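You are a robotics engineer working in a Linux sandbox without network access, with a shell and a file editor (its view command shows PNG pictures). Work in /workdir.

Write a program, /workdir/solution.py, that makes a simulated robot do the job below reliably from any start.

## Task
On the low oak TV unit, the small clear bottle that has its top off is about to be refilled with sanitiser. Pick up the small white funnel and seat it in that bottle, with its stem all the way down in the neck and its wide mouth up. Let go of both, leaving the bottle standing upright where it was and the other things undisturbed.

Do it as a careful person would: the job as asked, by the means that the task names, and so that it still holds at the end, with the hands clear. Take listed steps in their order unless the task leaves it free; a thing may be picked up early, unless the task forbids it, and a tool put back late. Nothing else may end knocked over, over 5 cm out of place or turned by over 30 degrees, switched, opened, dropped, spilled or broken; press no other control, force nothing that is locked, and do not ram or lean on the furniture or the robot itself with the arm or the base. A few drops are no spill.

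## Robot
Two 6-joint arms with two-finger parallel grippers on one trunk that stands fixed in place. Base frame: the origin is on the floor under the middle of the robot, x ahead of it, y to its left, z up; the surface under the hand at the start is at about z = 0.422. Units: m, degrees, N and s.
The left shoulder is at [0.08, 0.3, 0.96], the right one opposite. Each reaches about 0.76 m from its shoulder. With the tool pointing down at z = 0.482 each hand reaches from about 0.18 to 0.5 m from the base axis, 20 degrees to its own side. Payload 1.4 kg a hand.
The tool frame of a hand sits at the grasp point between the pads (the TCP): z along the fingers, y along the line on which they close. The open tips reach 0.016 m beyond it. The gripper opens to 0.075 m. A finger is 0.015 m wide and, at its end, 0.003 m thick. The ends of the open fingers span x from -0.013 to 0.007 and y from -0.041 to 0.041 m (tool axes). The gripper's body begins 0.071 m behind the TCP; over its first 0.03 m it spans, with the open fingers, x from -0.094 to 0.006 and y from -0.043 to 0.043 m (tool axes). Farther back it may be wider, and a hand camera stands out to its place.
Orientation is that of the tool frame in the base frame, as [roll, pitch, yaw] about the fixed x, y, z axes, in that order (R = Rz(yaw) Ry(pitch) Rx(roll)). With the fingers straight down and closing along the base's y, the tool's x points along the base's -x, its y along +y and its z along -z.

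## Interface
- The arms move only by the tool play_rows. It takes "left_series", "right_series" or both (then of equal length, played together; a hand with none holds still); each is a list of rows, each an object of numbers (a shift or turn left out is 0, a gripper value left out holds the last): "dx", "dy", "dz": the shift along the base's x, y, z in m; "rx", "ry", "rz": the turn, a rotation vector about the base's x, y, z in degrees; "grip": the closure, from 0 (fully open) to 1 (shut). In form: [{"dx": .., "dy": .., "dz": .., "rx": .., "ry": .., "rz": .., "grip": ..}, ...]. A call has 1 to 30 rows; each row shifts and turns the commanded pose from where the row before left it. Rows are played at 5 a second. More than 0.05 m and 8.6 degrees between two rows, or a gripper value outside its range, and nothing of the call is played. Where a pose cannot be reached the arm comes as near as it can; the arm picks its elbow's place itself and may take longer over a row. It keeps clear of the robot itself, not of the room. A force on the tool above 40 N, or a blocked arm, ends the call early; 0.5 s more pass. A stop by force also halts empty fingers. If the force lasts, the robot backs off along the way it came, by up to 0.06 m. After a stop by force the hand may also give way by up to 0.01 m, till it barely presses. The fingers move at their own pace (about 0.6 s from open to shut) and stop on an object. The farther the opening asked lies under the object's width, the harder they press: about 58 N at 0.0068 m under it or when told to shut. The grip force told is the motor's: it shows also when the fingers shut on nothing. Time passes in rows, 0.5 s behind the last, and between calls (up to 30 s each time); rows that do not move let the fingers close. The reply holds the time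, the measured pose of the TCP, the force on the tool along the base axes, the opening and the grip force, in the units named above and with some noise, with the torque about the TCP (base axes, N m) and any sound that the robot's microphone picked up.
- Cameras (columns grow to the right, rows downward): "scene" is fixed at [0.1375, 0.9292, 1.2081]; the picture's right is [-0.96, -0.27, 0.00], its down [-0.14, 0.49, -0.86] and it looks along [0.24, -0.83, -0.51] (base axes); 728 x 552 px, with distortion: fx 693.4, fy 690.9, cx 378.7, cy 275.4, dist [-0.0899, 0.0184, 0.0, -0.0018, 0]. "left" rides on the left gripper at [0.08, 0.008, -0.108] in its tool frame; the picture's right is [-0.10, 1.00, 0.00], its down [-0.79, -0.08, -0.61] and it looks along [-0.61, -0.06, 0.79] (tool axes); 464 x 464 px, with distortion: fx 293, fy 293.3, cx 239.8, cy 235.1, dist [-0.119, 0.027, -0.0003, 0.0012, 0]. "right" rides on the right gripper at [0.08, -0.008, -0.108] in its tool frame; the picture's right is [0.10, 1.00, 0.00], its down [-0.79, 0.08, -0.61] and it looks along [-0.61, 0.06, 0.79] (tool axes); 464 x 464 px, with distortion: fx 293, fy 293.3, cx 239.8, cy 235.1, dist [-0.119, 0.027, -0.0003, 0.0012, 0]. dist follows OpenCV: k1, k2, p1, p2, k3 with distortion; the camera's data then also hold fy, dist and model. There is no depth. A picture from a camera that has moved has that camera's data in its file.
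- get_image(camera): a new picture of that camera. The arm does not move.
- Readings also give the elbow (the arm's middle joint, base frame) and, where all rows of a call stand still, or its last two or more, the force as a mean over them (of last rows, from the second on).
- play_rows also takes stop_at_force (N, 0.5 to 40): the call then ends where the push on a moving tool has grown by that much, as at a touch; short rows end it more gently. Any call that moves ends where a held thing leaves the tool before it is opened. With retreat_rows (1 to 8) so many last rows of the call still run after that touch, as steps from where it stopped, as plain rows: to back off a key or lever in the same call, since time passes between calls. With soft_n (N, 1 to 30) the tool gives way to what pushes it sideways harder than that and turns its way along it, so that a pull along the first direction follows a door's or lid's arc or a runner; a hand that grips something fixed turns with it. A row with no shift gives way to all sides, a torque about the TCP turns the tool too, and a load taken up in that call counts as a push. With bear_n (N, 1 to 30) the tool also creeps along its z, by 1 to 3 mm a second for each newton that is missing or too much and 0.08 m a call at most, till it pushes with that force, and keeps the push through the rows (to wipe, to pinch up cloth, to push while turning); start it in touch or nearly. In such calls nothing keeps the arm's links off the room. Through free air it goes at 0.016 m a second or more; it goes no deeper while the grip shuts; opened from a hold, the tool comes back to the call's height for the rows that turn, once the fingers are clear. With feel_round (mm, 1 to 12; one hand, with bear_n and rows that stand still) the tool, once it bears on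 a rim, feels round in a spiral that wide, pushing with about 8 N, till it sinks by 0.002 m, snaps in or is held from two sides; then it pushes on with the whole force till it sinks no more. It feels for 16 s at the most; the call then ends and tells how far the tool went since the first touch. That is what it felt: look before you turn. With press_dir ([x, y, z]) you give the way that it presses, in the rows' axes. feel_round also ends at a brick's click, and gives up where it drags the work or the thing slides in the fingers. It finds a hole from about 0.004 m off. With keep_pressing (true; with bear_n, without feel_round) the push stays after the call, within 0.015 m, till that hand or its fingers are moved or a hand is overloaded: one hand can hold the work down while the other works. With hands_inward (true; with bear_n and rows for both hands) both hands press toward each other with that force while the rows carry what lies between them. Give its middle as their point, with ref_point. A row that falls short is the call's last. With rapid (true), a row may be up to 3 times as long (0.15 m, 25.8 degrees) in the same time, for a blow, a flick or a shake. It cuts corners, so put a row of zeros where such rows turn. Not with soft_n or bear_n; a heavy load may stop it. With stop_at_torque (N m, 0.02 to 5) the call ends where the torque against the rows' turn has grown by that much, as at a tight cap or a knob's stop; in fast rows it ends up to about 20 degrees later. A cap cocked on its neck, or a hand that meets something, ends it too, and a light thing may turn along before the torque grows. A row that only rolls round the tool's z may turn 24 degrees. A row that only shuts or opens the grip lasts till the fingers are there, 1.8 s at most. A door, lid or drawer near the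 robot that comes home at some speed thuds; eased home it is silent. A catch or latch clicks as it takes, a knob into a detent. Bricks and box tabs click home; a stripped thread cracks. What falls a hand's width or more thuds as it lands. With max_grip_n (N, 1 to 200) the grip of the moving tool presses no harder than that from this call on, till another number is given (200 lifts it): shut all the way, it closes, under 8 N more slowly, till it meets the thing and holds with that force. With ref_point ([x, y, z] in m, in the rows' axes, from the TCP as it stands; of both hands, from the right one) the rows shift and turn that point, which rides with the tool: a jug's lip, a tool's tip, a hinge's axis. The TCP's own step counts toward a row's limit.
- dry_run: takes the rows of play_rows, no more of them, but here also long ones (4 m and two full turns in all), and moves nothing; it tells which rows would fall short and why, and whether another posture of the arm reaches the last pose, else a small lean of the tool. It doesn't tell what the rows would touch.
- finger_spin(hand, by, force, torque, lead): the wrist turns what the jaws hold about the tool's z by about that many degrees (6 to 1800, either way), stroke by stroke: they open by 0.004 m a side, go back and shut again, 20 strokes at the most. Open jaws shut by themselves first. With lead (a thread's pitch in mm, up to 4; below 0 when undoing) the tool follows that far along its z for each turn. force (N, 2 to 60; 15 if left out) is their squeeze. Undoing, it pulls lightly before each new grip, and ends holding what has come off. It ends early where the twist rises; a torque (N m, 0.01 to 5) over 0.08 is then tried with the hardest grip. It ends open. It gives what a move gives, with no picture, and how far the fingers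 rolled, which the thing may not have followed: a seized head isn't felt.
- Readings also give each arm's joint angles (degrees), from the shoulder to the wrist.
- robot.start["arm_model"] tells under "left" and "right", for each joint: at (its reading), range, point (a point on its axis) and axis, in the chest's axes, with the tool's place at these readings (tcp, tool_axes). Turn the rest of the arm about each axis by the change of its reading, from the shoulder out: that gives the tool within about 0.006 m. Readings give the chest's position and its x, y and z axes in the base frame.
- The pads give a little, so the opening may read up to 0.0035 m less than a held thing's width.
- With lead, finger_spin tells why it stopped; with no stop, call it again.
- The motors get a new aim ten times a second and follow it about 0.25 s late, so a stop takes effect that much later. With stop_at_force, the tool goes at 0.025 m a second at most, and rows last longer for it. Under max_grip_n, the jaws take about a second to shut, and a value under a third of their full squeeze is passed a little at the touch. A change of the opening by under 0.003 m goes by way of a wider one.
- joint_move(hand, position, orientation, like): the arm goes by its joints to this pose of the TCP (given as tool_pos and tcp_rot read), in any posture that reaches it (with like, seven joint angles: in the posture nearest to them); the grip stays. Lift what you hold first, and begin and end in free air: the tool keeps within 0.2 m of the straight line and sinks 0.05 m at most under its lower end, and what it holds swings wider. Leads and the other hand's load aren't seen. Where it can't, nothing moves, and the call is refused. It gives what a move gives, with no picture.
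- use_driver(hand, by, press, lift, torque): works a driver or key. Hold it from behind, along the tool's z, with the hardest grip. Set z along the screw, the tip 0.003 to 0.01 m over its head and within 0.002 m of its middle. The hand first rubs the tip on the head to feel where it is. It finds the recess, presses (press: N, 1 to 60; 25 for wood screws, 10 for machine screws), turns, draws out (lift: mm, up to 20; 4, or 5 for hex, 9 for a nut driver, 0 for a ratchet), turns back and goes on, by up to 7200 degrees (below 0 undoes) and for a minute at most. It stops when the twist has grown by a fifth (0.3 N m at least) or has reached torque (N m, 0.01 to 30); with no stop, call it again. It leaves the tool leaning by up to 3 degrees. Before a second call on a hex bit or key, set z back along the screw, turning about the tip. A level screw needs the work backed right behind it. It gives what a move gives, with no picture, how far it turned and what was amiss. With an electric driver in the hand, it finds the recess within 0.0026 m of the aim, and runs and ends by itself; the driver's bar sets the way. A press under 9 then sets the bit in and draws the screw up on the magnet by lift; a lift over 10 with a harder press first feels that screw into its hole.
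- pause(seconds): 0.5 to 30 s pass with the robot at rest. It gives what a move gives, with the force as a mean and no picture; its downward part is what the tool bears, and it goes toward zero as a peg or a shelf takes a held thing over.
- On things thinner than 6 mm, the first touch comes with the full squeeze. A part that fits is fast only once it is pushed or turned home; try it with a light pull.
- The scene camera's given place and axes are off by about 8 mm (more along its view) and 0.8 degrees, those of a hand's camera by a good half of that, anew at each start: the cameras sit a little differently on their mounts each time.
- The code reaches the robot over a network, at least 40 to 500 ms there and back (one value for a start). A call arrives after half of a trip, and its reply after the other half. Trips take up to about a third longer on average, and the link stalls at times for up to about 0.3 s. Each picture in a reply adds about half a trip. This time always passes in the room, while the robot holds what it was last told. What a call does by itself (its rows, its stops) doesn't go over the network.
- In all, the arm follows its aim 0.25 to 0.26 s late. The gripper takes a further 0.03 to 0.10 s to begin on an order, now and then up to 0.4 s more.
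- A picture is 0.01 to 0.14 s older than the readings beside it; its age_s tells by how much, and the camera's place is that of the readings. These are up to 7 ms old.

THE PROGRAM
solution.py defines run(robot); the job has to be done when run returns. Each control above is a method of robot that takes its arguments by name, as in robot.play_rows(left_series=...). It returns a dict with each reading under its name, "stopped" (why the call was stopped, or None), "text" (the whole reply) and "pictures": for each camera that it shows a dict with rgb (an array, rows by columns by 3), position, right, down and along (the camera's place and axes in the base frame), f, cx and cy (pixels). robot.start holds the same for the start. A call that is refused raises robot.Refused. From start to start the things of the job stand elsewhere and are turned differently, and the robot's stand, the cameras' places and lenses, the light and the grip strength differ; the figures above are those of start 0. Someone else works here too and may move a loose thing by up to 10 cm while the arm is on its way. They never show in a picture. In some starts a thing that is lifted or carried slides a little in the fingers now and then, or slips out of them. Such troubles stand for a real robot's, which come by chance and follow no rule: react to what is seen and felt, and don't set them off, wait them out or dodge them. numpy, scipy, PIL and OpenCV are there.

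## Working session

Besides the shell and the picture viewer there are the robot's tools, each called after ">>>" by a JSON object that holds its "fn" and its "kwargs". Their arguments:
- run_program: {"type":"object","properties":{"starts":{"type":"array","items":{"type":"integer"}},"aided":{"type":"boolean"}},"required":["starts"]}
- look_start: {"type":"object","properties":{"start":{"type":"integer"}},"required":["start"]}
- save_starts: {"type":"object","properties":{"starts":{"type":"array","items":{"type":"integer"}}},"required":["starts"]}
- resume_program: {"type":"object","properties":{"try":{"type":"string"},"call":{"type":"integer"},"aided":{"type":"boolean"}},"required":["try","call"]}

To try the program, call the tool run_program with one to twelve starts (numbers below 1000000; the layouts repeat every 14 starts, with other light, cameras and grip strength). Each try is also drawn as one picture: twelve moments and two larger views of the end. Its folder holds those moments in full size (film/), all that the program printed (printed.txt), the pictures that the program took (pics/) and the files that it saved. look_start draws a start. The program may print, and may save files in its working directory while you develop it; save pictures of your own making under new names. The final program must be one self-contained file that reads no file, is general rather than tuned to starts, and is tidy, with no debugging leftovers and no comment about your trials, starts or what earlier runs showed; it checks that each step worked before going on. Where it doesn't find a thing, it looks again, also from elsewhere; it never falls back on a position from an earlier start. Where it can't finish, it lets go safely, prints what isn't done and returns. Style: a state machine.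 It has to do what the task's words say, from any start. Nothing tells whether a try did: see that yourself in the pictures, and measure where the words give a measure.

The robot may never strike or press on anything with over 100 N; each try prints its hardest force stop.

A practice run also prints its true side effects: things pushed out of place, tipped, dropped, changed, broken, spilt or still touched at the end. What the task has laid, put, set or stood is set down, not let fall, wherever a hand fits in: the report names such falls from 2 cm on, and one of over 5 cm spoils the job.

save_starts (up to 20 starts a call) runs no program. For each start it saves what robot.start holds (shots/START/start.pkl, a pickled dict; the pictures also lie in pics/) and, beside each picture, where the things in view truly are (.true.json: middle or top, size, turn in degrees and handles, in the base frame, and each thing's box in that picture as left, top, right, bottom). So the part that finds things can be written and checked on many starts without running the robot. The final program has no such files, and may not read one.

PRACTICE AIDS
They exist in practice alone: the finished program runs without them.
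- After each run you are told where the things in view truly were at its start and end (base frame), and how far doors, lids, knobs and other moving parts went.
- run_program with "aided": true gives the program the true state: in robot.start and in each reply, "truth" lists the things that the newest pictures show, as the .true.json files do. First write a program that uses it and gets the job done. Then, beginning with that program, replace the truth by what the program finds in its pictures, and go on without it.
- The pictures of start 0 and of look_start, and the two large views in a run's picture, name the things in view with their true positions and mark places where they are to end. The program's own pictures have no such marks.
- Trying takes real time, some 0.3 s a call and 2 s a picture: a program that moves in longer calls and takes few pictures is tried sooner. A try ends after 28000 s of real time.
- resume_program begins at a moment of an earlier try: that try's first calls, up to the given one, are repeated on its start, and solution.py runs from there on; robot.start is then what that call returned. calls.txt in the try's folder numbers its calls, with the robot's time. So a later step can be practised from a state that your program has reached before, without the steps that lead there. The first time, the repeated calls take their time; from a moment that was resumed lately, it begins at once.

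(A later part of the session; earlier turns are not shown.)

View /tmp/zf.png

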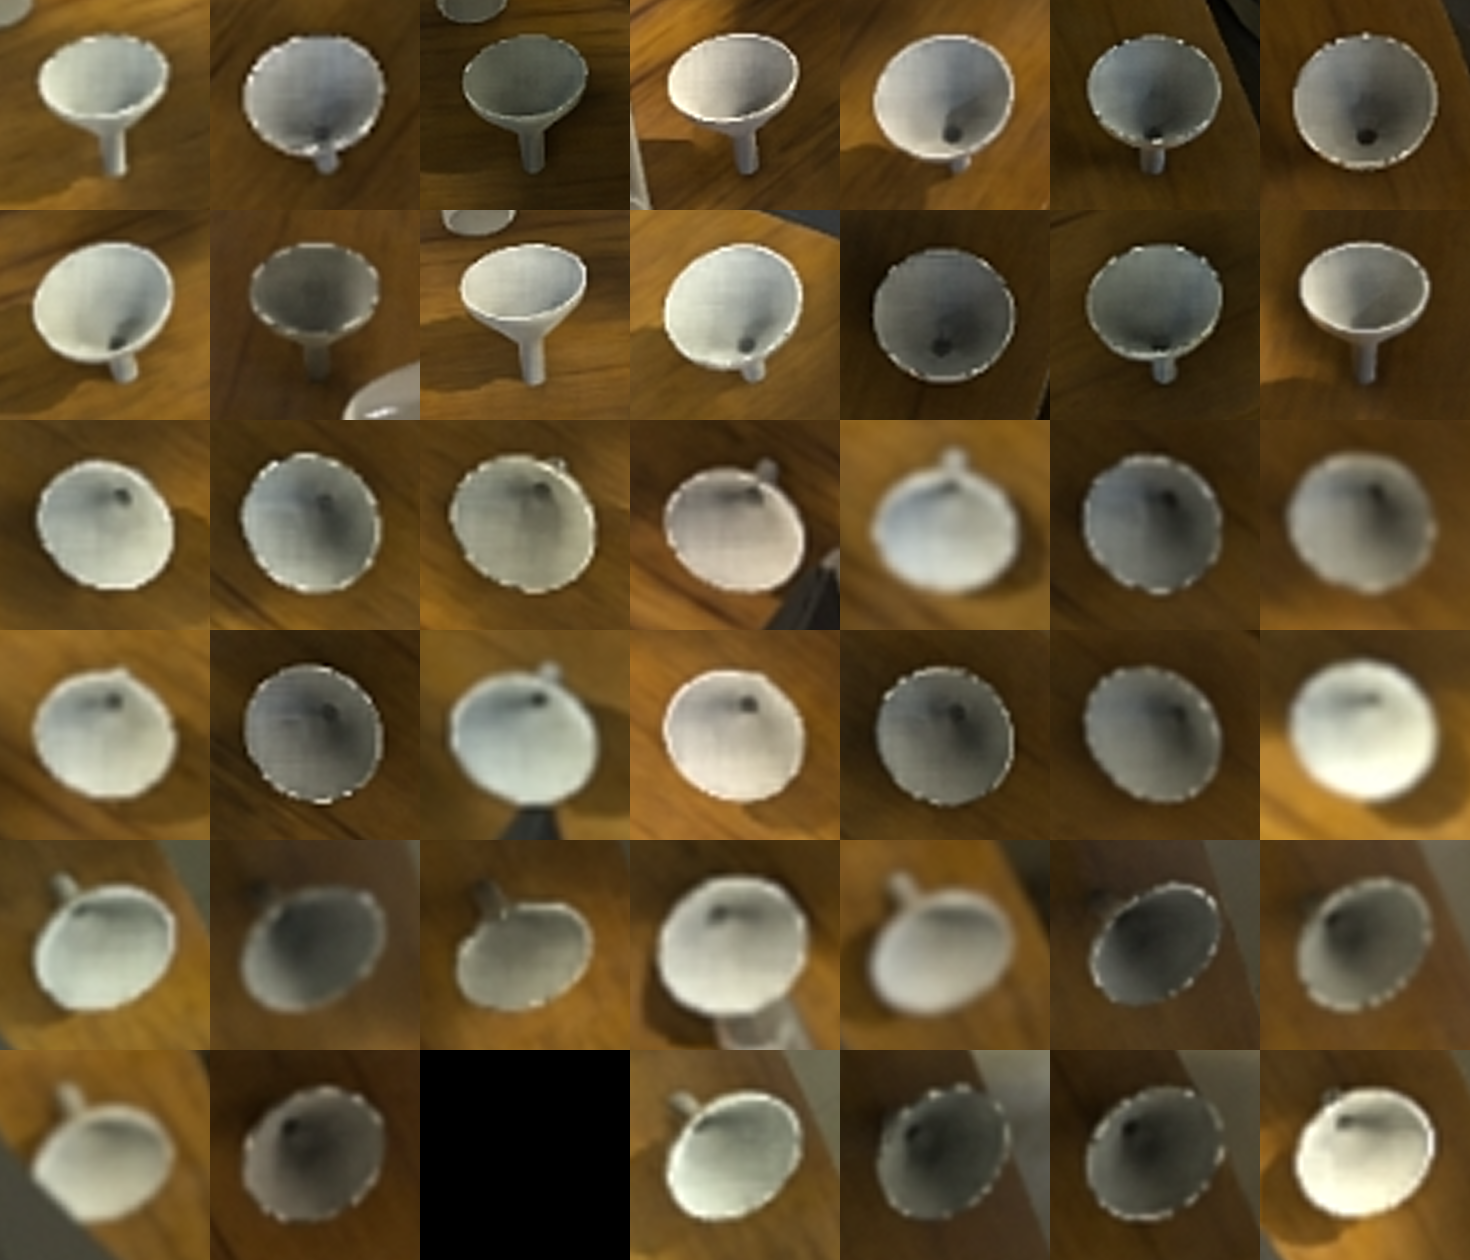

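View /tmp/zb.png

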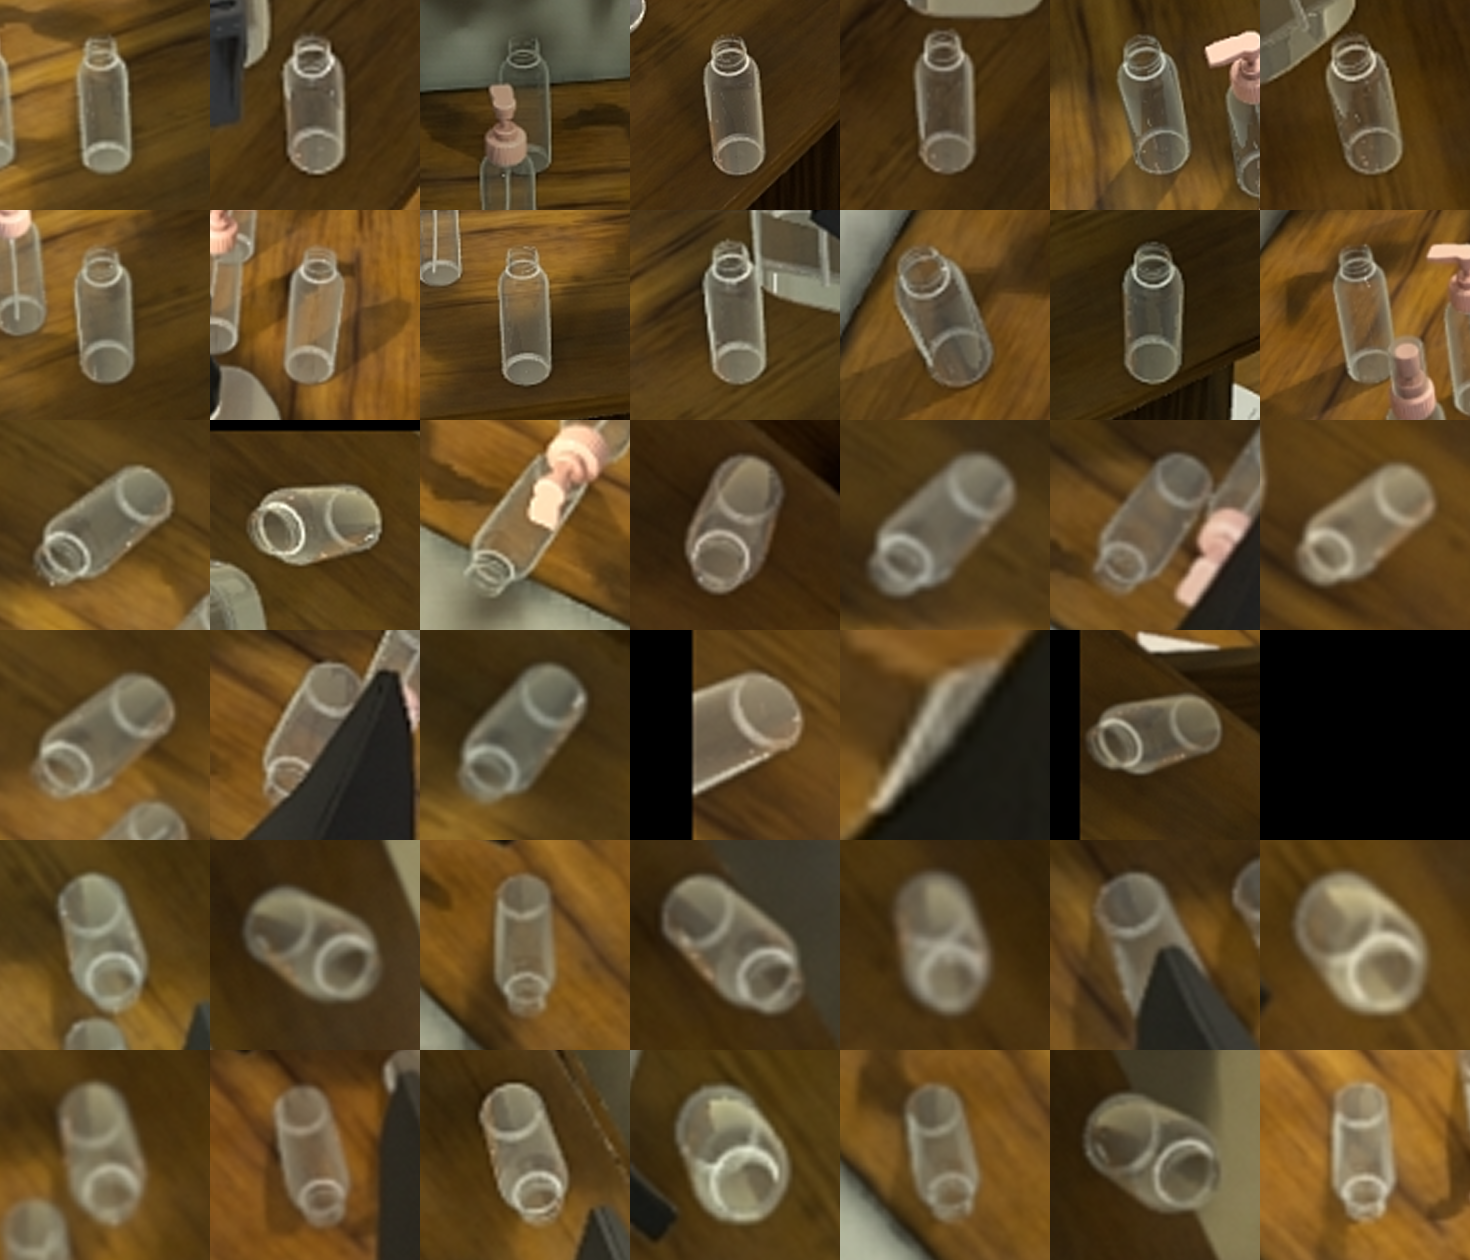

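```bash
mkdir -p /workdir/dev; cd /workdir; python3 - <<'E'
import pkgutil
print([m.name for m in pkgutil.iter_modules() if 'site-packages' in str(m.module_finder) or 'dist-packages' in str(m.module_finder)])
E
which gcc g++ cc; free -g; python3 --version
cat > dev/kin.py <<'E'
import numpy as np
from scipy.spatial.transform import Rotation as Rot
def rotv(v): return Rot.from_rotvec(v).as_matrix()
def tool_rot(h,t):
    h,t=np.radians(h),np.radians(t)
    f=np.array([np.cos(h),np.sin(h),0]);up=np.array([0,0,1.])
    z=np.sin(t)*f-np.cos(t)*up; y=np.cross(up,f)
    return np.column_stack([np.cross(y,z),y,z])
class Arm:
    def __init__(s,start,hand):
        m=start['arm_model'][hand]; k=[0,1,3,4,5,6]
        c=np.array(start['chest position'])
        s.at=np.radians(np.array(m['at'])[k]); s.rng=np.radians(np.array(m['range'])[k])
        s.pt=np.array(m['point'])[k]+c; s.ax=np.array(m['axis'])[k]; s.ax/=np.linalg.norm(s.ax,axis=1)[:,None]
        s.tcp=np.array(m['tcp'])+c; s.R=np.array(m['tool_axes']).T
    def fk(s,q):
        R=np.eye(3);t=np.zeros(3);P=[];A=[]
        for i in range(6):
            P.append(R@s.pt[i]+t);A.append(R@s.ax[i])
            Ri=rotv(s.ax[i]*(q[i]-s.at[i])); t=t+R@(s.pt[i]-Ri@s.pt[i]); R=R@Ri
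        return R@s.tcp+t,R@s.R,np.array(P),np.array(A)
    def ik(s,p,R,q=None):
        q=s.at.copy() if q is None else q.copy()
        for it in range(60):
            pp,RR,P,A=s.fk(q)
            e=np.r_[p-pp,0.2*Rot.from_matrix(R@RR.T).as_rotvec()]
            if np.linalg.norm(e)<1e-4:break
            J=np.vstack([np.cross(A,pp-P).T,0.2*A.T])
            dq=np.linalg.solve(J.T@J+1e-4*np.eye(6),J.T@e)
            dq*=min(1,0.4/np.abs(dq).max())
            q=np.clip(q+dq,s.rng[:,0],s.rng[:,1])
        return q,np.linalg.norm(e)
E
cat > /tmp/r.py <<'E'
import sys;sys.path.insert(0,'/workdir/dev')
from kin import *
import pickle,json
np.set_printoptions(precision=3,suppress=True,linewidth=200)
for s in range(14):
    d=pickle.load(open(f'shots/{s}/start.pkl','rb'))
    T={t['name']:t for t in json.load(open(f'shots/{s}/pics/000_scene.true.json'))['things']}
    F=np.array(T['small funnel']['centre']);B=np.array(T['small white-topped spray bottle']['centre'])
    for hand in('left','right'):
        a=Arm(d,hand);o=f'{s:2d} {hand:5s}'
        for P,z in((F,.467),(B,.532)):
            p=np.r_[P[:2],z];h=np.degrees(np.arctan2(p[1]-a.pt[0][1],p[0]-a.pt[0][0]))
            o+=' |'
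            for t in(0,10,20,30,40,50,60,70):
                q,e=a.ik(p,tool_rot(h,t))
                o+=f' {np.degrees(q[2]):4.0f}' if e<5e-4 else f' x{e*1000:3.0f}'
        print(o)
a=Arm(d,'left')
for q in ([0,90,175,0,90,0],[0,0,90,0,90,0]):
  print(a.fk(np.radians(q)))
E
python3 /tmp/r.py
```

```text
['OpenGL', 'PIL', 'absl', 'etils', 'fsspec', 'glfw', 'importlib_resources', 'mujoco', 'numpy', 'scipy', 'typing_extensions', 'zipp']
               total        used        free      shared  buff/cache   available
Mem:               3           0           3           0           0           3
Swap:              0           0           0
Python 3.13.15
 0 left  | x 64 x 64   33   57   69   74   74   68 | x 58 x 25   37   61   74   82   84   82
 0 right | x166 x134 x105 x 89 x 72 x138 x 58 x266 | x 43 x  9   52   70   81   88   90   87
 1 left  | x 42 x 67   49   66   76   80   79   74 | x 11   52   72   86   94   99  100 x  1
 1 right | x 85 x 64 x 65   25   50   58   60 x 23 |   76   92  104  112  118  119 x 42 x143
 2 left  | x 60 x 30   29   56   67   73   73   67 | x175 x143 x113 x 86 x 64 x 53 x 58 x169
 2 right | x150 x116 x 91 x 86 x 68 x 49 x209 x239 | x113 x 80 x 49 x 20   34   52   58   57
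 3 left  | x 93 x 69 x 70 x 31   42   52   54 x 40 |   39   66   83   94  102  106  106 x 35
 3 right | x 75 x 61 x 57   42   58   65   65 x  6 | x 52 x 18   45   66   78   85   87   84
 4 left  | x 81 x 57 x 34   30   52   60   61 x 19 | x 47 x 14   49   68   80   86   88   86
 4 right | x226 x195 x167 x141 x125 x153 x169 x164 | x 15   50   71   84   93   98   99   96
 5 left  | x 62   28   58   73   81   84   83   78 | x116 x 96 x 66 x 37 x 11   36   46   46
 5 right | x 60 x 31   23   54   66   72   72   66 | x 53 x 19   44   65   77   84   86   84
 6 left  | x 32 x  8   54   69   78   82   81   75 | x 64 x 30   25   57   71   79   81   80
 6 right | x 86 x 67 x 57 x 30   45   55   57 x 33 |   64   82   96  105  112  114 x  5 x 94
 7 left  | x 95 x 59 x 60 x  8   43   54   55 x 37 | x 53 x 18   43   65   77   84   86   84
 7 right | x202 x179 x174 x148 x136 x138 x192 x209 | x 66 x 33   23   56   71   78   81   79
 8 left  | x 45 x 13   47   65   75   79   78   73 | x137 x105 x 74 x 46 x 24   19   38   39
 8 right | x 31   39   63   76   84   87   86   80 | x 63 x 30   25   57   71   79   81   80
 9 left  | x 66 x 32 x  6   48   62   68   69   63 | x  9   53   73   86   95  100  100 x  3
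 9 right | x192 x161 x133 x108 x118 x126 x146 x261 | x 87 x 54 x 23   36   57   68   72   70
10 left  | x 80 x 55 x 26   34   54   61   62 x 15 | x117 x 85 x 54 x 25   26   48   55   55
10 right | x138 x107 x 78 x 82 x 58 x171 x179 x193 |   58   78   92  102  109  112  111 x 75
11 left  | x 65   39   63   76   84   87   86   80 | x199 x168 x138 x111 x 89 x 73 x 76 x108
11 right | x 46 x 18   44   63   73   77   77   71 | x105 x 72 x 41 x 11   43   57   63   62
12 left  | x 64   47   67   80   87   89   88 x  2 |   51   73   88   99  106  109  109 x 57
12 right | x 35 x  6   52   68   77   81   80   75 |   74   90  102  111  117  119 x 35 x133
13 left  | x 68 x 61 x 80   45   60   66   67 x  2 | x193 x161 x131 x104 x 82 x 71 x 81 x160
13 right | x 88 x 66 x 64 x 28   47   56   58 x 30 | x120 x 88 x 56 x 31 x  3   43   51   51
(array([-0.138,  0.3  ,  0.902]), array([[-0.087,  0.   , -0.996],
       [ 0.   ,  1.   , -0.   ],
       [ 0.996, -0.   , -0.087]]), array([[ 0.06 ,  0.3  ,  0.919],
       [ 0.08 ,  0.3  ,  0.96 ],
       [ 0.344,  0.3  ,  0.96 ],
       [ 0.105,  0.3  ,  0.879],
       [ 0.035,  0.3  ,  0.833],
       [-0.004,  0.3  ,  0.869]]), array([[ 0.   ,  0.   , -1.   ],
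       [-0.   ,  1.   ,  0.   ],
       [-0.   ,  1.   , -0.   ],
       [-0.   ,  1.   ,  0.   ],
       [ 0.087, -0.   , -0.996],
       [ 0.996,  0.   ,  0.087]]))
(array([0.565, 0.3  , 1.24 ]), array([[ 0., -0.,  1.],
       [ 0.,  1.,  0.],
       [-1.,  0.,  0.]]), array([[0.06 , 0.3  , 0.919],
       [0.08 , 0.3  , 0.96 ],
       [0.08 , 0.3  , 1.224],
       [0.325, 0.3  , 1.284],
       [0.399, 0.3  , 1.324],
       [0.434, 0.3  , 1.284]]), array([[ 0.,  0., -1.],
       [-0.,  1.,  0.],
       [-0.,  1., -0.],
       [-0.,  1., -0.],
       [-0., -0.,  1.],
       [-1., -0., -0.]]))which: no gcc in (/usr/local/sbin:/usr/local/bin:/usr/sbin:/usr/bin:/sbin:/bin)
which: no g++ in (/usr/local/sbin:/usr/local/bin:/usr/sbin:/usr/bin:/sbin:/bin)
which: no cc in (/usr/local/sbin:/usr/local/bin:/usr/sbin:/usr/bin:/sbin:/bin)
```

```bash
cd /workdir; cat > dev/common.py <<'E'
import numpy as np, pickle
from scipy.spatial.transform import Rotation as Rot
def rotv(v): return Rot.from_rotvec(v).as_matrix()
def tool_rot(h,t):
    h,t=np.radians(h),np.radians(t)
    f=np.array([np.cos(h),np.sin(h),0]);up=np.array([0,0,1.])
    z=np.sin(t)*f-np.cos(t)*up; y=np.cross(up,f)
    return np.column_stack([np.cross(y,z),y,z])
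np.set_printoptions(precision=4,suppress=True,linewidth=200)
class H:
    def __init__(s,robot):
        s.r=robot; s.last=robot.start; s.log=[('start',robot.start)]
        s.cmd={h:s.pose(h) for h in('left','right')}
    def pose(s,h): return np.array(s.last[h+'_tool_pos']),Rot.from_euler('xyz',s.last[h+'_tcp_rot'],degrees=True).as_matrix()
    def go(s,h,p,R=None,step=0.03,hold=2,grip=None,tag='',**kw):
        p0,R0=s.cmd[h]; R=R0 if R is None else R; p=np.array(p,float)
        rv=Rot.from_matrix(R@R0.T).as_rotvec(degrees=True); d=p-p0
        n=int(max(1,np.ceil(np.linalg.norm(d)/step),np.ceil(np.linalg.norm(rv)/6)))
        row=dict(zip(('dx','dy','dz','rx','ry','rz'),map(float,np.r_[d,rv]/n)))
        if grip is not None: row['grip']=grip
        rows=[row]*n+[{'dx':0.0}]*hold
        while rows:
            s.last=s.r.play_rows(**{h+'_series':rows[:30]},**kw); rows=rows[30:]
        s.cmd[h]=(p,R); pm,Rm=s.pose(h)
        print(tag,'t',s.last['clock'],'err',(pm-p)*1000,Rot.from_matrix(Rm@R.T).as_rotvec(degrees=True),'F',s.last[h+'_force'],'gap',s.last[h+'_finger_gap'],s.last[h+'_grip_force'],s.last['stopped'],list(s.last.get('pictures',{})))
        s.log.append((tag,s.last))
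    def pic(s,c,tag=''):
        r=s.r.get_image(camera=c); s.log.append((tag,r)); return r
    def save(s): pickle.dump(s.log,open('log.pkl','wb'))
def truth(r,name):
    T=r['truth']
    if isinstance(T,dict): T=T.get('things',T)
    for t in T:
        if t['name']==name: return t
E
cat dev/common.py - > solution.py <<'E'
def run(robot):
    h=H(robot)
    print(robot.start['truth'])
    F=np.array(truth(robot.start,'small funnel')['centre']);F[2]=0.469
    B=np.array(truth(robot.start,'small white-topped spray bottle')['centre']);B[2]=0.513
    hd=np.degrees(np.arctan2(F[1]-0.3,F[0]-0.06))
    h.go('left',F+[-.05,0.02,.2],tool_rot(hd,15),tag='a')
    print(h.last['text']); print(h.last.keys())
    r=h.pic('left'); print(r['text']); print(r.keys())
    for i in range(2): h.go('left',h.cmd['left'][0],tag='still')
    R=tool_rot(hd,40)
    for d in(0.12,0.06,0.035):
        h.go('left',F+[0,0,d],R,tag=f'f{d}'); h.pic('left');h.pic('scene')
    p=h.cmd['left'][0].copy()
    for ax in range(3):
        for st in(1,1,1,1,2,-1,-1,-1,-1,-2):
            p=p.copy();p[ax]+=st*0.001
            h.go('left',p,tag=f'ax{ax} {st}')
    h.go('left',F+[0,0,.17],R)
    hd=np.degrees(np.arctan2(B[1]-0.3,B[0]-0.06));R=tool_rot(hd,40)
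    for d in(0.12,0.06,0.035):
        h.go('left',B+[0,0,d],R,tag=f'b{d}'); h.pic('left');h.pic('scene')
    h.pic('right')
    h.save()
E
```

```text
(no output)
```

>>> {"fn": "run_program", "kwargs": {"starts": [0], "aided": true}}

```text
start 0: the program ran to its end; ended at 51 s after 54 calls; force stops 0; side effects: none; picture: runs/002_start0/film.png
truly, at the start (base frame, m): small funnel middle [0.536, 0.137, 0.445], turned -7.0 degrees; small white-topped spray bottle middle [0.486, -0.017, 0.467], turned -60.0 degrees; large black pump head middle [0.409, -0.158, 0.654], slid to -0.0 (shut 0.0, open 0.014); large black pump top middle [0.405, -0.163, 0.531], turned 165.0 degrees; large black-topped pump bottle middle [0.405, -0.163, 0.52], turned 165.0 degrees; small pink pump middle [0.565, -0.005, 0.533], slid to -0.0 (shut 0.0, open 0.006); pink pump top middle [0.561, -0.001, 0.474], turned -41.0 degrees; small pink-topped lotion bottle middle [0.561, -0.001, 0.467], turned -41.0 degrees; pink spray button middle [0.623, 0.057, 0.533], slid to -0.0 (shut 0.0, open 0.005); clear spray cover middle [0.623, 0.057, 0.529], turned -35.0 degrees; pink spray top middle [0.623, 0.057, 0.475], turned -35.0 degrees; small pink-topped spray bottle middle [0.623, 0.057, 0.467], turned -35.0 degrees
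truly, at the end (base frame, m): small funnel middle [0.536, 0.137, 0.445], turned -7.0 degrees; small white-topped spray bottle middle [0.486, -0.017, 0.467], turned -60.0 degrees; large black pump head middle [0.409, -0.158, 0.654], slid to -0.0 (shut 0.0, open 0.014); small pink pump middle [0.565, -0.005, 0.533], slid to -0.0 (shut 0.0, open 0.006); pink pump top middle [0.561, -0.001, 0.474], turned -41.0 degrees; large black pump top middle [0.405, -0.163, 0.531], turned 165.0 degrees; pink spray button middle [0.623, 0.057, 0.533], slid to -0.0 (shut 0.0, open 0.005); clear spray cover middle [0.623, 0.057, 0.529], turned -35.0 degrees; small pink-topped lotion bottle middle [0.561, -0.001, 0.467], turned -41.0 degrees; pink spray top middle [0.623, 0.057, 0.475], turned -35.0 degrees; small pink-topped spray bottle middle [0.623, 0.057, 0.467], turned -35.0 degrees; large black-topped pump bottle middle [0.405, -0.163, 0.52], turned 165.0 degrees; white spray button middle [0.725, 0.092, 0.432], slid to -0.0 (shut 0.0, open 0.005); clear spray cover middle [0.728, 0.089, 0.432], turned -135.0 degrees; white spray top middle [0.766, 0.05, 0.436], turned -135.0 degrees
truly, parts that move: large black pump head slides from 0 (shut) to 14 (open) mm: -0 at the start, -0 to -0 on the way, -0 at the end; small pink pump slides from 0 (shut) to 6 (open) mm: -0 at the start, -0 to -0 on the way, -0 at the end; pink spray button slides from 0 (shut) to 5 (open) mm: -0 at the start, -0 to -0 on the way, -0 at the end; white spray button slides from 0 (shut) to 5 (open) mm: -0 at the start, -0 to -0 on the way, -0 at the end
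 0.1 None []
ax0 -2 t 21.6 err [0.2 0.9 0.2] [0.0967 0.284  0.2031] F [0.1, -0.1, -0.8] gap 0.0749 0.0 None []
ax1 1 t 22.8 err [0.4 0.4 0.3] [0.0967 0.284  0.2031] F [1.7, 0.4, -0.6] gap 0.0749 0.2 None []
ax1 1 t 23.9 err [0.2 0.3 0. ] [0.0964 0.2841 0.3031] F [1.8, -1.2, -1.6] gap 0.0749 0.0 None []
ax1 1 t 25.1 err [0. 0. 0.] [0.1286 0.3788 0.3031] F [1.6, -0.9, -1.2] gap 0.0749 0.1 None []
ax1 1 t 26.2 err [ 0.3 -0.5 -0.1] [0.1283 0.3789 0.4031] F [1.3, -0.8, 0.4] gap 0.0749 0.1 None []
ax1 2 t 27.4 err [-1.3 -0.3 -0.9] [0.1603 0.4736 0.4031] F [1.3, 0.5, -1.6] gap 0.0749 0.0 None []
ax1 -1 t 28.6 err [-1.3  0.5 -0.9] [0.1603 0.4736 0.4031] F [0.4, 0.2, -0.4] gap 0.0749 0.0 None []
ax1 -1 t 29.8 err [-1.3  0.8 -1.1] [0.1607 0.4735 0.3031] F [-2.6, 0.2, 2.2] gap 0.0749 0.1 None []
ax1 -1 t 30.9 err [-1.3  1.  -1. ] [0.1607 0.4735 0.3031] F [-0.9, -0.5, 1.2] gap 0.0749 0.2 None []
ax1 -1 t 32.1 err [-1.6  1.3 -0.9] [0.1611 0.4733 0.2031] F [-0.9, -0.3, 1.1] gap 0.0749 0.1 None []
ax1 -2 t 33.2 err [-2.   1.4 -0.8] [0.162  0.473  0.0031] F [-1.2, 1.7, 1.1] gap 0.0749 0.1 None []
ax2 1 t 34.4 err [-1.9  1.6 -1.8] [0.1292 0.3785 0.1031] F [-1.4, 0.5, 0.6] gap 0.0749 0.1 None []
ax2 1 t 35.6 err [-1.9  1.4 -2.6] [0.1296 0.3784 0.0031] F [2.0, -1.1, -2.6] gap 0.0749 0.0 None []
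ax2 1 t 36.8 err [-3.4  2.1 -4.4] [0.1944 0.5676 0.0031] F [1.8, -0.2, -3.2] gap 0.0749 0.0 None []
ax2 1 t 37.9 err [-5.8  2.9 -6.3] [0.3239 0.9461 0.0031] F [2.1, 0.1, -4.8] gap 0.0749 0.2 None []
ax2 2 t 39.1 err [-5.4  2.7 -6.8] [0.2908 0.8517 0.1031] F [2.2, -0.4, -4.2] gap 0.0749 0.0 None []
ax2 -1 t 40.2 err [-5.7  2.6 -5.9] [0.2915 0.8515 0.0031] F [1.1, 0.3, -2.7] gap 0.0749 0.1 None []
ax2 -1 t 41.4 err [-5.6  2.7 -4.9] [0.2908 0.8517 0.1031] F [-0.9, 0.3, -0.6] gap 0.0749 0.1 None []
ax2 -1 t 42.6 err [-3.9  2.5 -3. ] [0.2262 0.6625 0.1031] F [-1.9, 1.2, 0.9] gap 0.0749 0.1 None []
ax2 -1 t 43.7 err [-3.8  2.5 -1.9] [0.2262 0.6625 0.1031] F [-1.6, -0.2, 0.7] gap 0.0749 0.1 None []
ax2 -2 t 44.9 err [1.6 0.3 2.7] [-0.      0.      0.0031] F [-2.1, 1.0, 3.7] gap 0.0749 0.0 None []
 t 46.9 err [-0.9  1.7 -6.5] [0.0648 0.1892 0.0031] F [2.9, -1.2, -4.2] gap 0.0749 0.1 None []
b0.12 t 48.6 err [ 6.  16.9  7. ] [-0.4047 -0.6943  2.0189] F [-2.6, 2.5, 3.4] gap 0.0749 0.0 None []
b0.06 t 49.6 err [ 6.  16.9 67.1] [-0.4666 -0.6499  1.9541] F [-3.3, 2.3, 3.3] gap 0.0749 0.1 None []
b0.035 t 50.5 err [ 6.  16.8 92.1] [-0.4666 -0.6499  1.9541] F [-2.1, 2.2, 3.2] gap 0.0749 0.0 None []
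```

```bash
cd /workdir; ls runs/002_start0 runs/002_start0/pics; head -c 7000 runs/002_start0/printed.txt | tail -n +2 | cut -c1-250; tail -8 runs/002_start0/calls.txt | cut -c1-300; python3 -c "
import pickle
L=pickle.load(open('runs/002_start0/log.pkl','rb'))
for t,r in L:
    if t.startswith('b0'): print(r['text'][:200], '...', r['text'][-300:])
"
```

```text
runs/002_start0:
calls.txt
film
film.png
log.pkl
pics
printed.txt
solution.py

runs/002_start0/pics:
000_left.json
000_left.png
000_right.json
000_right.png
000_scene.json
000_scene.png
002_left.json
002_left.png
007_left.json
007_left.png
008_scene.json
008_scene.png
010_left.json
010_left.png
011_scene.json
011_scene.png
013_left.json
013_left.png
014_scene.json
014_scene.png
053_left.json
053_left.png
054_scene.json
054_scene.png
056_left.json
056_left.png
057_scene.json
057_scene.png
059_left.json
059_left.png
060_scene.json
060_scene.png
061_right.json
061_right.png
a t 2.4 err [-1.6  0.8  4.5] [-0.183   0.0619  0.3513] F [-3.5, 1.5, 2.0] gap 0.0749 0.1 None []
clock: 2.4
left_tool_pos: [0.4844, 0.1578, 0.6735]
left_tcp_rot: [-179.8, 15.0, 161.5]
left_force: [-3.5, 1.5, 2.0]
left_mean force: [-5.43, 2.05, 2.98]
left_ft_torque: [-0.06, 0.04, -0.01]
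left_finger_gap: 0.0749
left_grip_force: 0.1
left_joint angles: [18.4, 59.6, 0.0, 88.5, 16.9, 89.8, 0.0]
left_elbow: [0.2947, 0.2206, 1.0944]
right_tool_pos: [0.3877, -0.0773, 0.7458]
right_tcp_rot: [-179.9, 0.4, -179.7]
right_force: [0.0, -0.1, -0.5]
right_mean force: [-0.5, 0.07, 0.01]
right_ft_torque: [0.01, 0.0, 0.03]
right_finger_gap: 0.075
right_grip_force: 0.1
right_joint angles: [31.1, 50.4, 0.0, 87.6, 41.7, 90.3, 30.8]
right_elbow: [0.2522, -0.1884, 1.1279]
left joints allow a turn about the tool's z of: [120.0, -120.0]
chest position: [0.0001, 0.0001, 0.96]
chest axes: [[1.0, 0.0, 0.0], [0.0, 1.0, 0.0], [0.0, 0.0, 1.0]]
dict_keys(['stopped', 'text', 'clock', 'left_tool_pos', 'left_tcp_rot', 'left_force', 'left_mean force', 'left_ft_torque', 'left_finger_gap', 'left_grip_force', 'left_joint angles', 'left_elbow', 'right_tool_pos', 'right_tcp_rot', 'right_force', 'rig
taken
dict_keys(['stopped', 'text', 'taken', 'truth', 'pictures'])
still t 3.6 err [-1.5  0.8  4.5] [-0.183   0.0619  0.3513] F [-3.4, 1.8, 2.1] gap 0.0749 0.0 None []
still t 4.8 err [-1.5  0.8  4.5] [-0.183   0.0619  0.3513] F [-3.0, 0.8, 2.8] gap 0.0749 0.1 None []
f0.12 t 6.7 err [-0.4  2.1  3.7] [0.1934 0.568  0.2031] F [-2.6, 1.8, 3.3] gap 0.0749 0.0 None []
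f0.06 t 8.5 err [2.2 0.3 4.5] [0.0967 0.284  0.2031] F [-2.8, 1.0, 4.0] gap 0.0749 0.1 None []
f0.035 t 9.8 err [ 2.4 -0.4  4.3] [0.0645 0.1893 0.2031] F [-2.6, 1.6, 3.0] gap 0.0749 0.0 None []
ax0 1 t 11.1 err [ 3.9 -0.9  3.8] [-0.0322 -0.0947  0.2031] F [-0.7, -0.1, 2.3] gap 0.0749 0.0 None []
ax0 1 t 12.3 err [ 3.1 -0.6  3.9] [-0.0645 -0.1893  0.2031] F [-2.1, 0.5, 3.1] gap 0.0749 0.0 None []
ax0 1 t 13.5 err [ 4.5 -0.7  4.8] [-0.1289 -0.3787  0.2031] F [-3.1, 1.3, 3.4] gap 0.0749 0.1 None []
ax0 1 t 14.6 err [ 4.2 -1.4  5.2] [-0.1934 -0.568   0.2031] F [-3.8, 0.4, 4.3] gap 0.0749 0.0 None []
ax0 2 t 15.8 err [ 3.9 -1.5  5.1] [-0.2256 -0.6626  0.2031] F [-1.6, 2.0, 3.0] gap 0.0749 0.1 None []
ax0 -1 t 17.0 err [ 4.9 -1.5  5.1] [-0.2256 -0.6626  0.2031] F [-2.8, 0.6, 3.4] gap 0.0749 0.0 None []
ax0 -1 t 18.1 err [ 5.7 -1.6  5.1] [-0.2256 -0.6626  0.2031] F [0.6, -0.4, 0.7] gap 0.0749 0.1 None []
ax0 -1 t 19.3 err [ 4.8 -1.2  3.8] [-0.1289 -0.3787  0.2031] F [0.2, -0.9, 0.8] gap 0.0749 0.1 None []
ax0 -1 t 20.4 err [ 3.3 -0.2  2.7] [-0.0322 -0.0947  0.2031] F [1.1, 0.0, 0.0] gap 0.0749 0.1 None []
ax0 -2 t 21.6 err [0.2 0.9 0.2] [0.0967 0.284  0.2031] F [0.1, -0.1, -0.8] gap 0.0749 0.0 None []
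ax1 1 t 22.8 err [0.4 0.4 0.3] [0.0967 0.284  0.2031] F [1.7, 0.4, -0.6] gap 0.0749 0.2 None []
ax1 1 t 23.9 err [0.2 0.3 0. ] [0.0964 0.2841 0.3031] F [1.8, -1.2, -1.6] gap 0.0749 0.0 None []
ax1 1 t 25.1 err [0. 0. 0.] [0.1286 0.3788 0.3031] F [1.6, -0.9, -1.2] gap 0.0749 0.1 None []
ax1 1 t 26.2 err [ 0.3 -0.5 -0.1] [0.1283 0.3789 0.4031] F [1.3, -0.8, 0.4] gap 0.0749 0.1 None []
ax1 2 t 27.4 err [-1.3 -0.3 -0.9] [0.1603 0.4736 0.4031] F [1.3, 0.5, -1.6] gap 0.0749 0.0 None []
ax1 -1 t 28.6 err [-1.3  0.5 -0.9] [0.1603 0.4736 0.4031] F [0.4, 0.2, -0.4] gap 0.0749 0.0 None []
ax1 -1 t 29.8 err [-1.3  0.8 -1.1] [0.1607 0.4735 0.3031] F [-2.6, 0.2, 2.2] gap 0.0749 0.1 None []
ax1 -1 t 30.9 err [-1.3  1.  -1. ] [0.1607 0.4735 0.3031] F [-0.9, -0.5, 1.2] gap 0.0749 0.2 None []
ax1 -1 t 32.1 err [-1.6  1.3 -0.9] [0.1611 0.4733 0.2031] F [-0.9, -0.3, 1.1] gap 0.0749 0.1 None []
ax1 -2 t 33.2 err [-2.   1.4 -0.8] [0.162  0.473  0.0031] F [-1.2, 1.7, 1.1] gap 0.0749 0.1 None []
ax2 1 t 34.4 err [-1.9  1.6 -1.8] [0.1292 0.3785 0.1031] F [-1.4, 0.5, 0.6] gap 0.0749 0.1 None []
ax2 1 t 35.6 err [-1.9  1.4 -2.6] [0.1296 0.3784 0.0031] F [2.0, -1.1, -2.6] gap 0.0749 0.0 None []
ax2 1 t 36.8 err [-3.4  2.1 -4.4] [0.1944 0.5676 0.0031] F [1.8, -0.2, -3.2] gap 0.0749 0.0 None []
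ax2 1 t 37.9 err [-5.8  2.9 -6.3] [0.3239 0.9461 0.0031] F [2.1, 0.1, -4.8] gap 0.0749 0.2 None []
ax2 2 t 39.1 err [-5.4  2.7 -6.8] [0.2908 0.8517 0.1031] F [2.2, -0.4, -4.2] gap 0.0749 0.0 None []
ax2 -1 t 40.2 err [-5.7  2.6 -5.9] [0.2915 0.8515 0.0031] F [1.1, 0.3, -2.7] gap 0.0749 0.1 None []
ax2 -1 t 41.4 err [-5.6  2.7 -4.9] [0.2908 0.8517 0.1031] F [-0.9, 0.3, -0.6] gap 0.0749 0.1 None []
ax2 -1 t 42.6 err [-3.9  2.5 -3. ] [0.2262 0.6625 0.1031] F [-1.9, 1.2, 0.9] gap 0.0749 0.1 None []
ax2 -1 t 43.7 err [-3.8  2.5 -1.9] [0.2262 0.6625 0.1031] F [-1.6, -0.2, 0.7] gap 0.0749 0.1 None []
ax2 -2 t 44.9 err [1.6 0.3 2.7] [-0.      0.      0.0031] F [-2.1, 1.0, 3.7] gap 0.0749 0.0 None []
 t 46.9 err [-0.9  1.7 -6.5] [0.0648 0.1892 0.0031] F [2.9, -1.2, -4.2] gap 0.0749 0
47 48.8 s get_image
48 49.6 s play_rows
49 49.6 s get_image
50 49.7 s get_image
51 50.5 s play_rows
52 50.5 s get_image
53 50.6 s get_image
54 50.7 s get_image
clock: 48.6
left_tool_pos: [0.492, -0.0001, 0.64]
left_tcp_rot: [179.9, 40.8, 145.3]
left_force: [-2.6, 2.5, 3.4]
left_ft_torque: [-0.07, -0.05, 0.0]
left_finger_gap: 0.0749
left_grip_force: 0.0
left_ ... r_gap: 0.075
right_grip_force: 0.1
right_joint angles: [31.1, 50.4, 0.0, 87.6, 41.7, 90.3, 30.8]
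right_elbow: [0.2522, -0.1884, 1.1279]
left joints allow a turn about the tool's z of: [0.0, -120.0]
chest position: [0.0001, 0.0001, 0.96]
chest axes: [[1.0, 0.0, 0.0], [0.0, 1.0, 0.0], [0.0, 0.0, 1.0]]
clock: 49.6
left_tool_pos: [0.492, -0.0001, 0.6401]
left_tcp_rot: [180.0, 40.8, 145.3]
left_force: [-3.3, 2.3, 3.3]
left_ft_torque: [-0.06, -0.04, 0.01]
left_finger_gap: 0.0749
left_grip_force: 0.1
le ... r_gap: 0.075
right_grip_force: 0.1
right_joint angles: [31.1, 50.4, 0.0, 87.6, 41.7, 90.3, 30.8]
right_elbow: [0.2522, -0.1884, 1.1279]
left joints allow a turn about the tool's z of: [0.0, -120.0]
chest position: [0.0001, 0.0001, 0.96]
chest axes: [[1.0, 0.0, 0.0], [0.0, 1.0, 0.0], [0.0, 0.0, 1.0]]
clock: 50.5
left_tool_pos: [0.492, -0.0002, 0.6401]
left_tcp_rot: [180.0, 40.8, 145.3]
left_force: [-2.1, 2.2, 3.2]
left_ft_torque: [-0.05, -0.02, -0.01]
left_finger_gap: 0.0749
left_grip_force: 0.0
l ... r_gap: 0.075
right_grip_force: 0.0
right_joint angles: [31.1, 50.4, 0.0, 87.6, 41.7, 90.3, 30.8]
right_elbow: [0.2522, -0.1884, 1.1279]
left joints allow a turn about the tool's z of: [0.0, -120.0]
chest position: [0.0001, 0.0001, 0.96]
chest axes: [[1.0, 0.0, 0.0], [0.0, 1.0, 0.0], [0.0, 0.0, 1.0]]
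```

View /workdir/runs/002_start0/film.png

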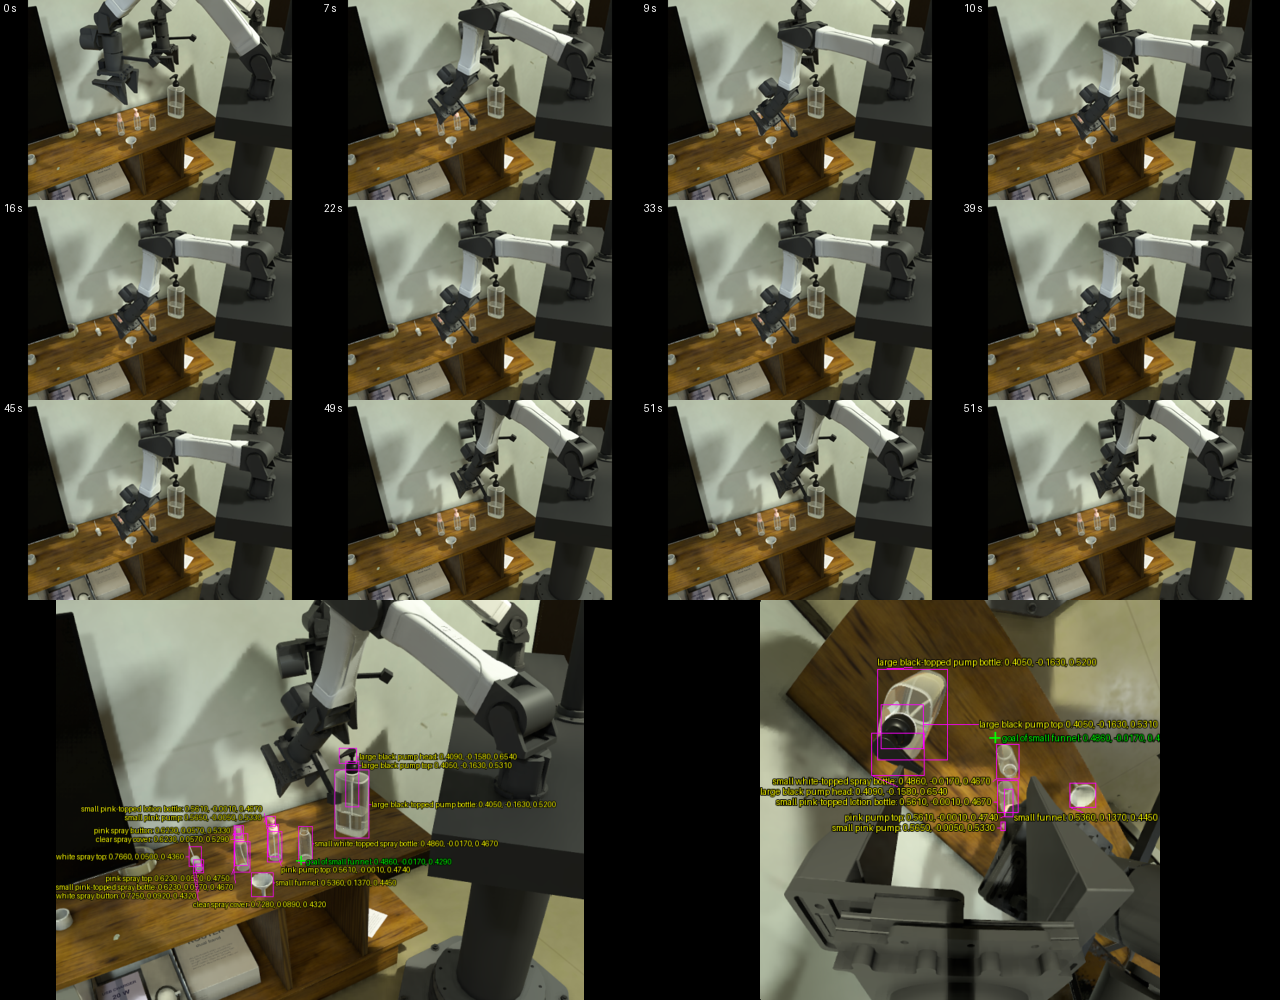

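```bash
cd /workdir; cat > dev/mont.py <<'E'
import sys,cv2,numpy as np
def mont(ims,out,cols=3,size=None):
    if size: ims=[cv2.resize(i,size,interpolation=cv2.INTER_CUBIC if size[0]>i.shape[1] else cv2.INTER_AREA) for i in ims]
    h=max(i.shape[0] for i in ims);w=max(i.shape[1] for i in ims)
    rows=(len(ims)+cols-1)//cols
    M=np.zeros((rows*h,cols*w,3),np.uint8)
    for k,i in enumerate(ims): M[k//cols*h:k//cols*h+i.shape[0],k%cols*w:k%cols*w+i.shape[1]]=i
    cv2.imwrite(out,M)
if __name__=='__main__':
    mont([cv2.imread(f) for f in sys.argv[3:]],sys.argv[1],int(sys.argv[2]))
E
python3 dev/mont.py /tmp/a.png 3 runs/002_start0/pics/0{02,07,10,13,53}_left.png
```

```text
(no output)
```

View /tmp/a.png

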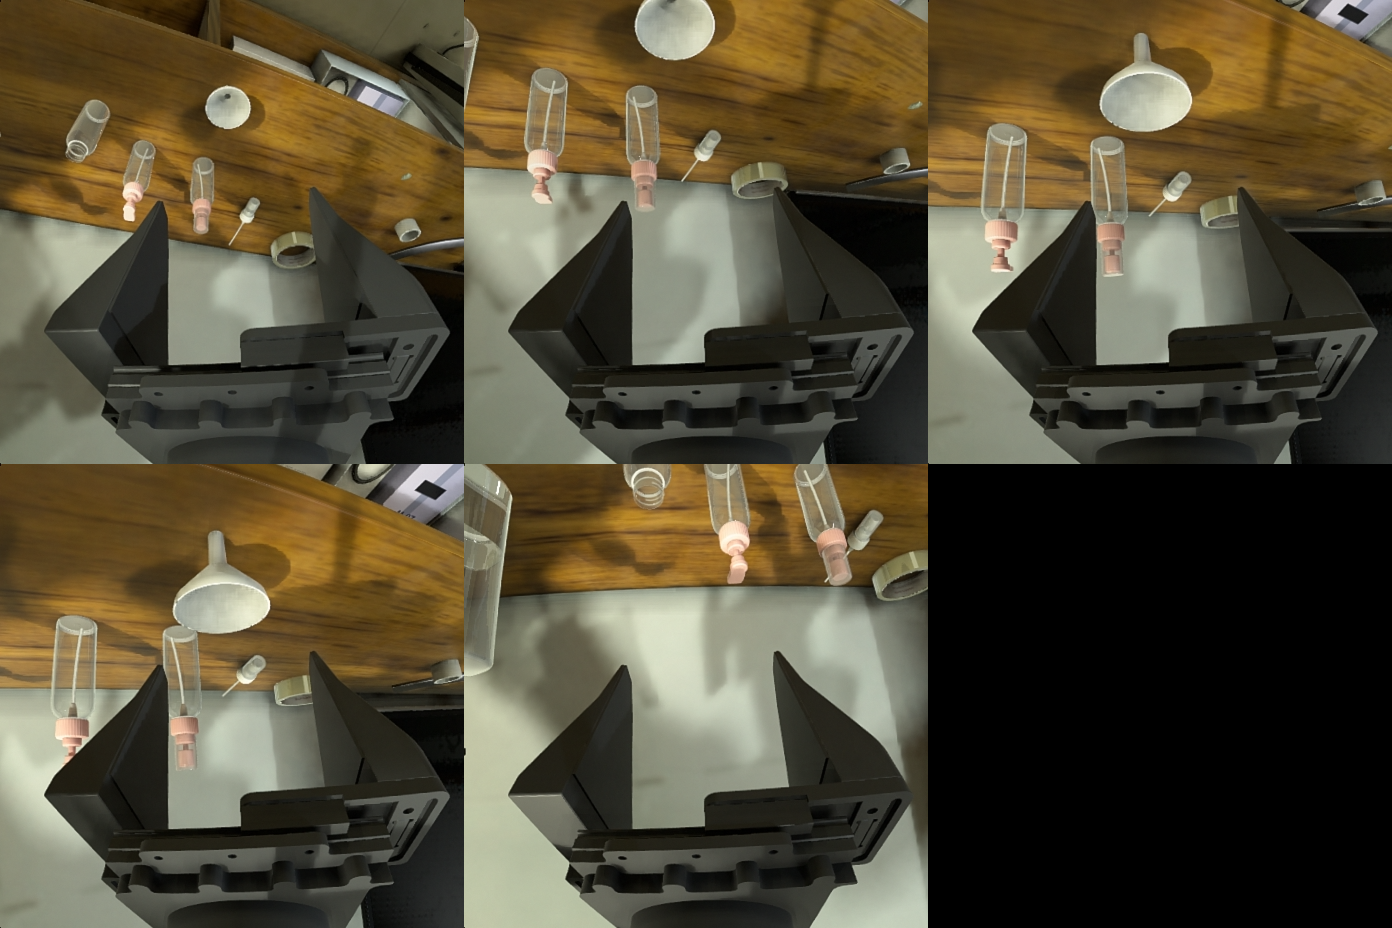

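```bash
cd /workdir; python3 - <<'E'
import cv2,numpy as np,sys
sys.path.insert(0,'dev')
from mont import mont
a=cv2.imread('runs/002_start0/pics/013_left.png')[55:185,155:285]
b=cv2.imread('runs/002_start0/pics/053_left.png')[0:65,150:215]
c=cv2.imread('runs/002_start0/pics/002_left.png')[95:170,50:125]
d=cv2.imread('runs/002_start0/pics/013_left.png')[140:310,0:170]
mont([cv2.rotate(x,cv2.ROTATE_180) for x in (a,b,c,d)],'/tmp/a.png',2,(520,520))
E
```

```text
(no output)
```

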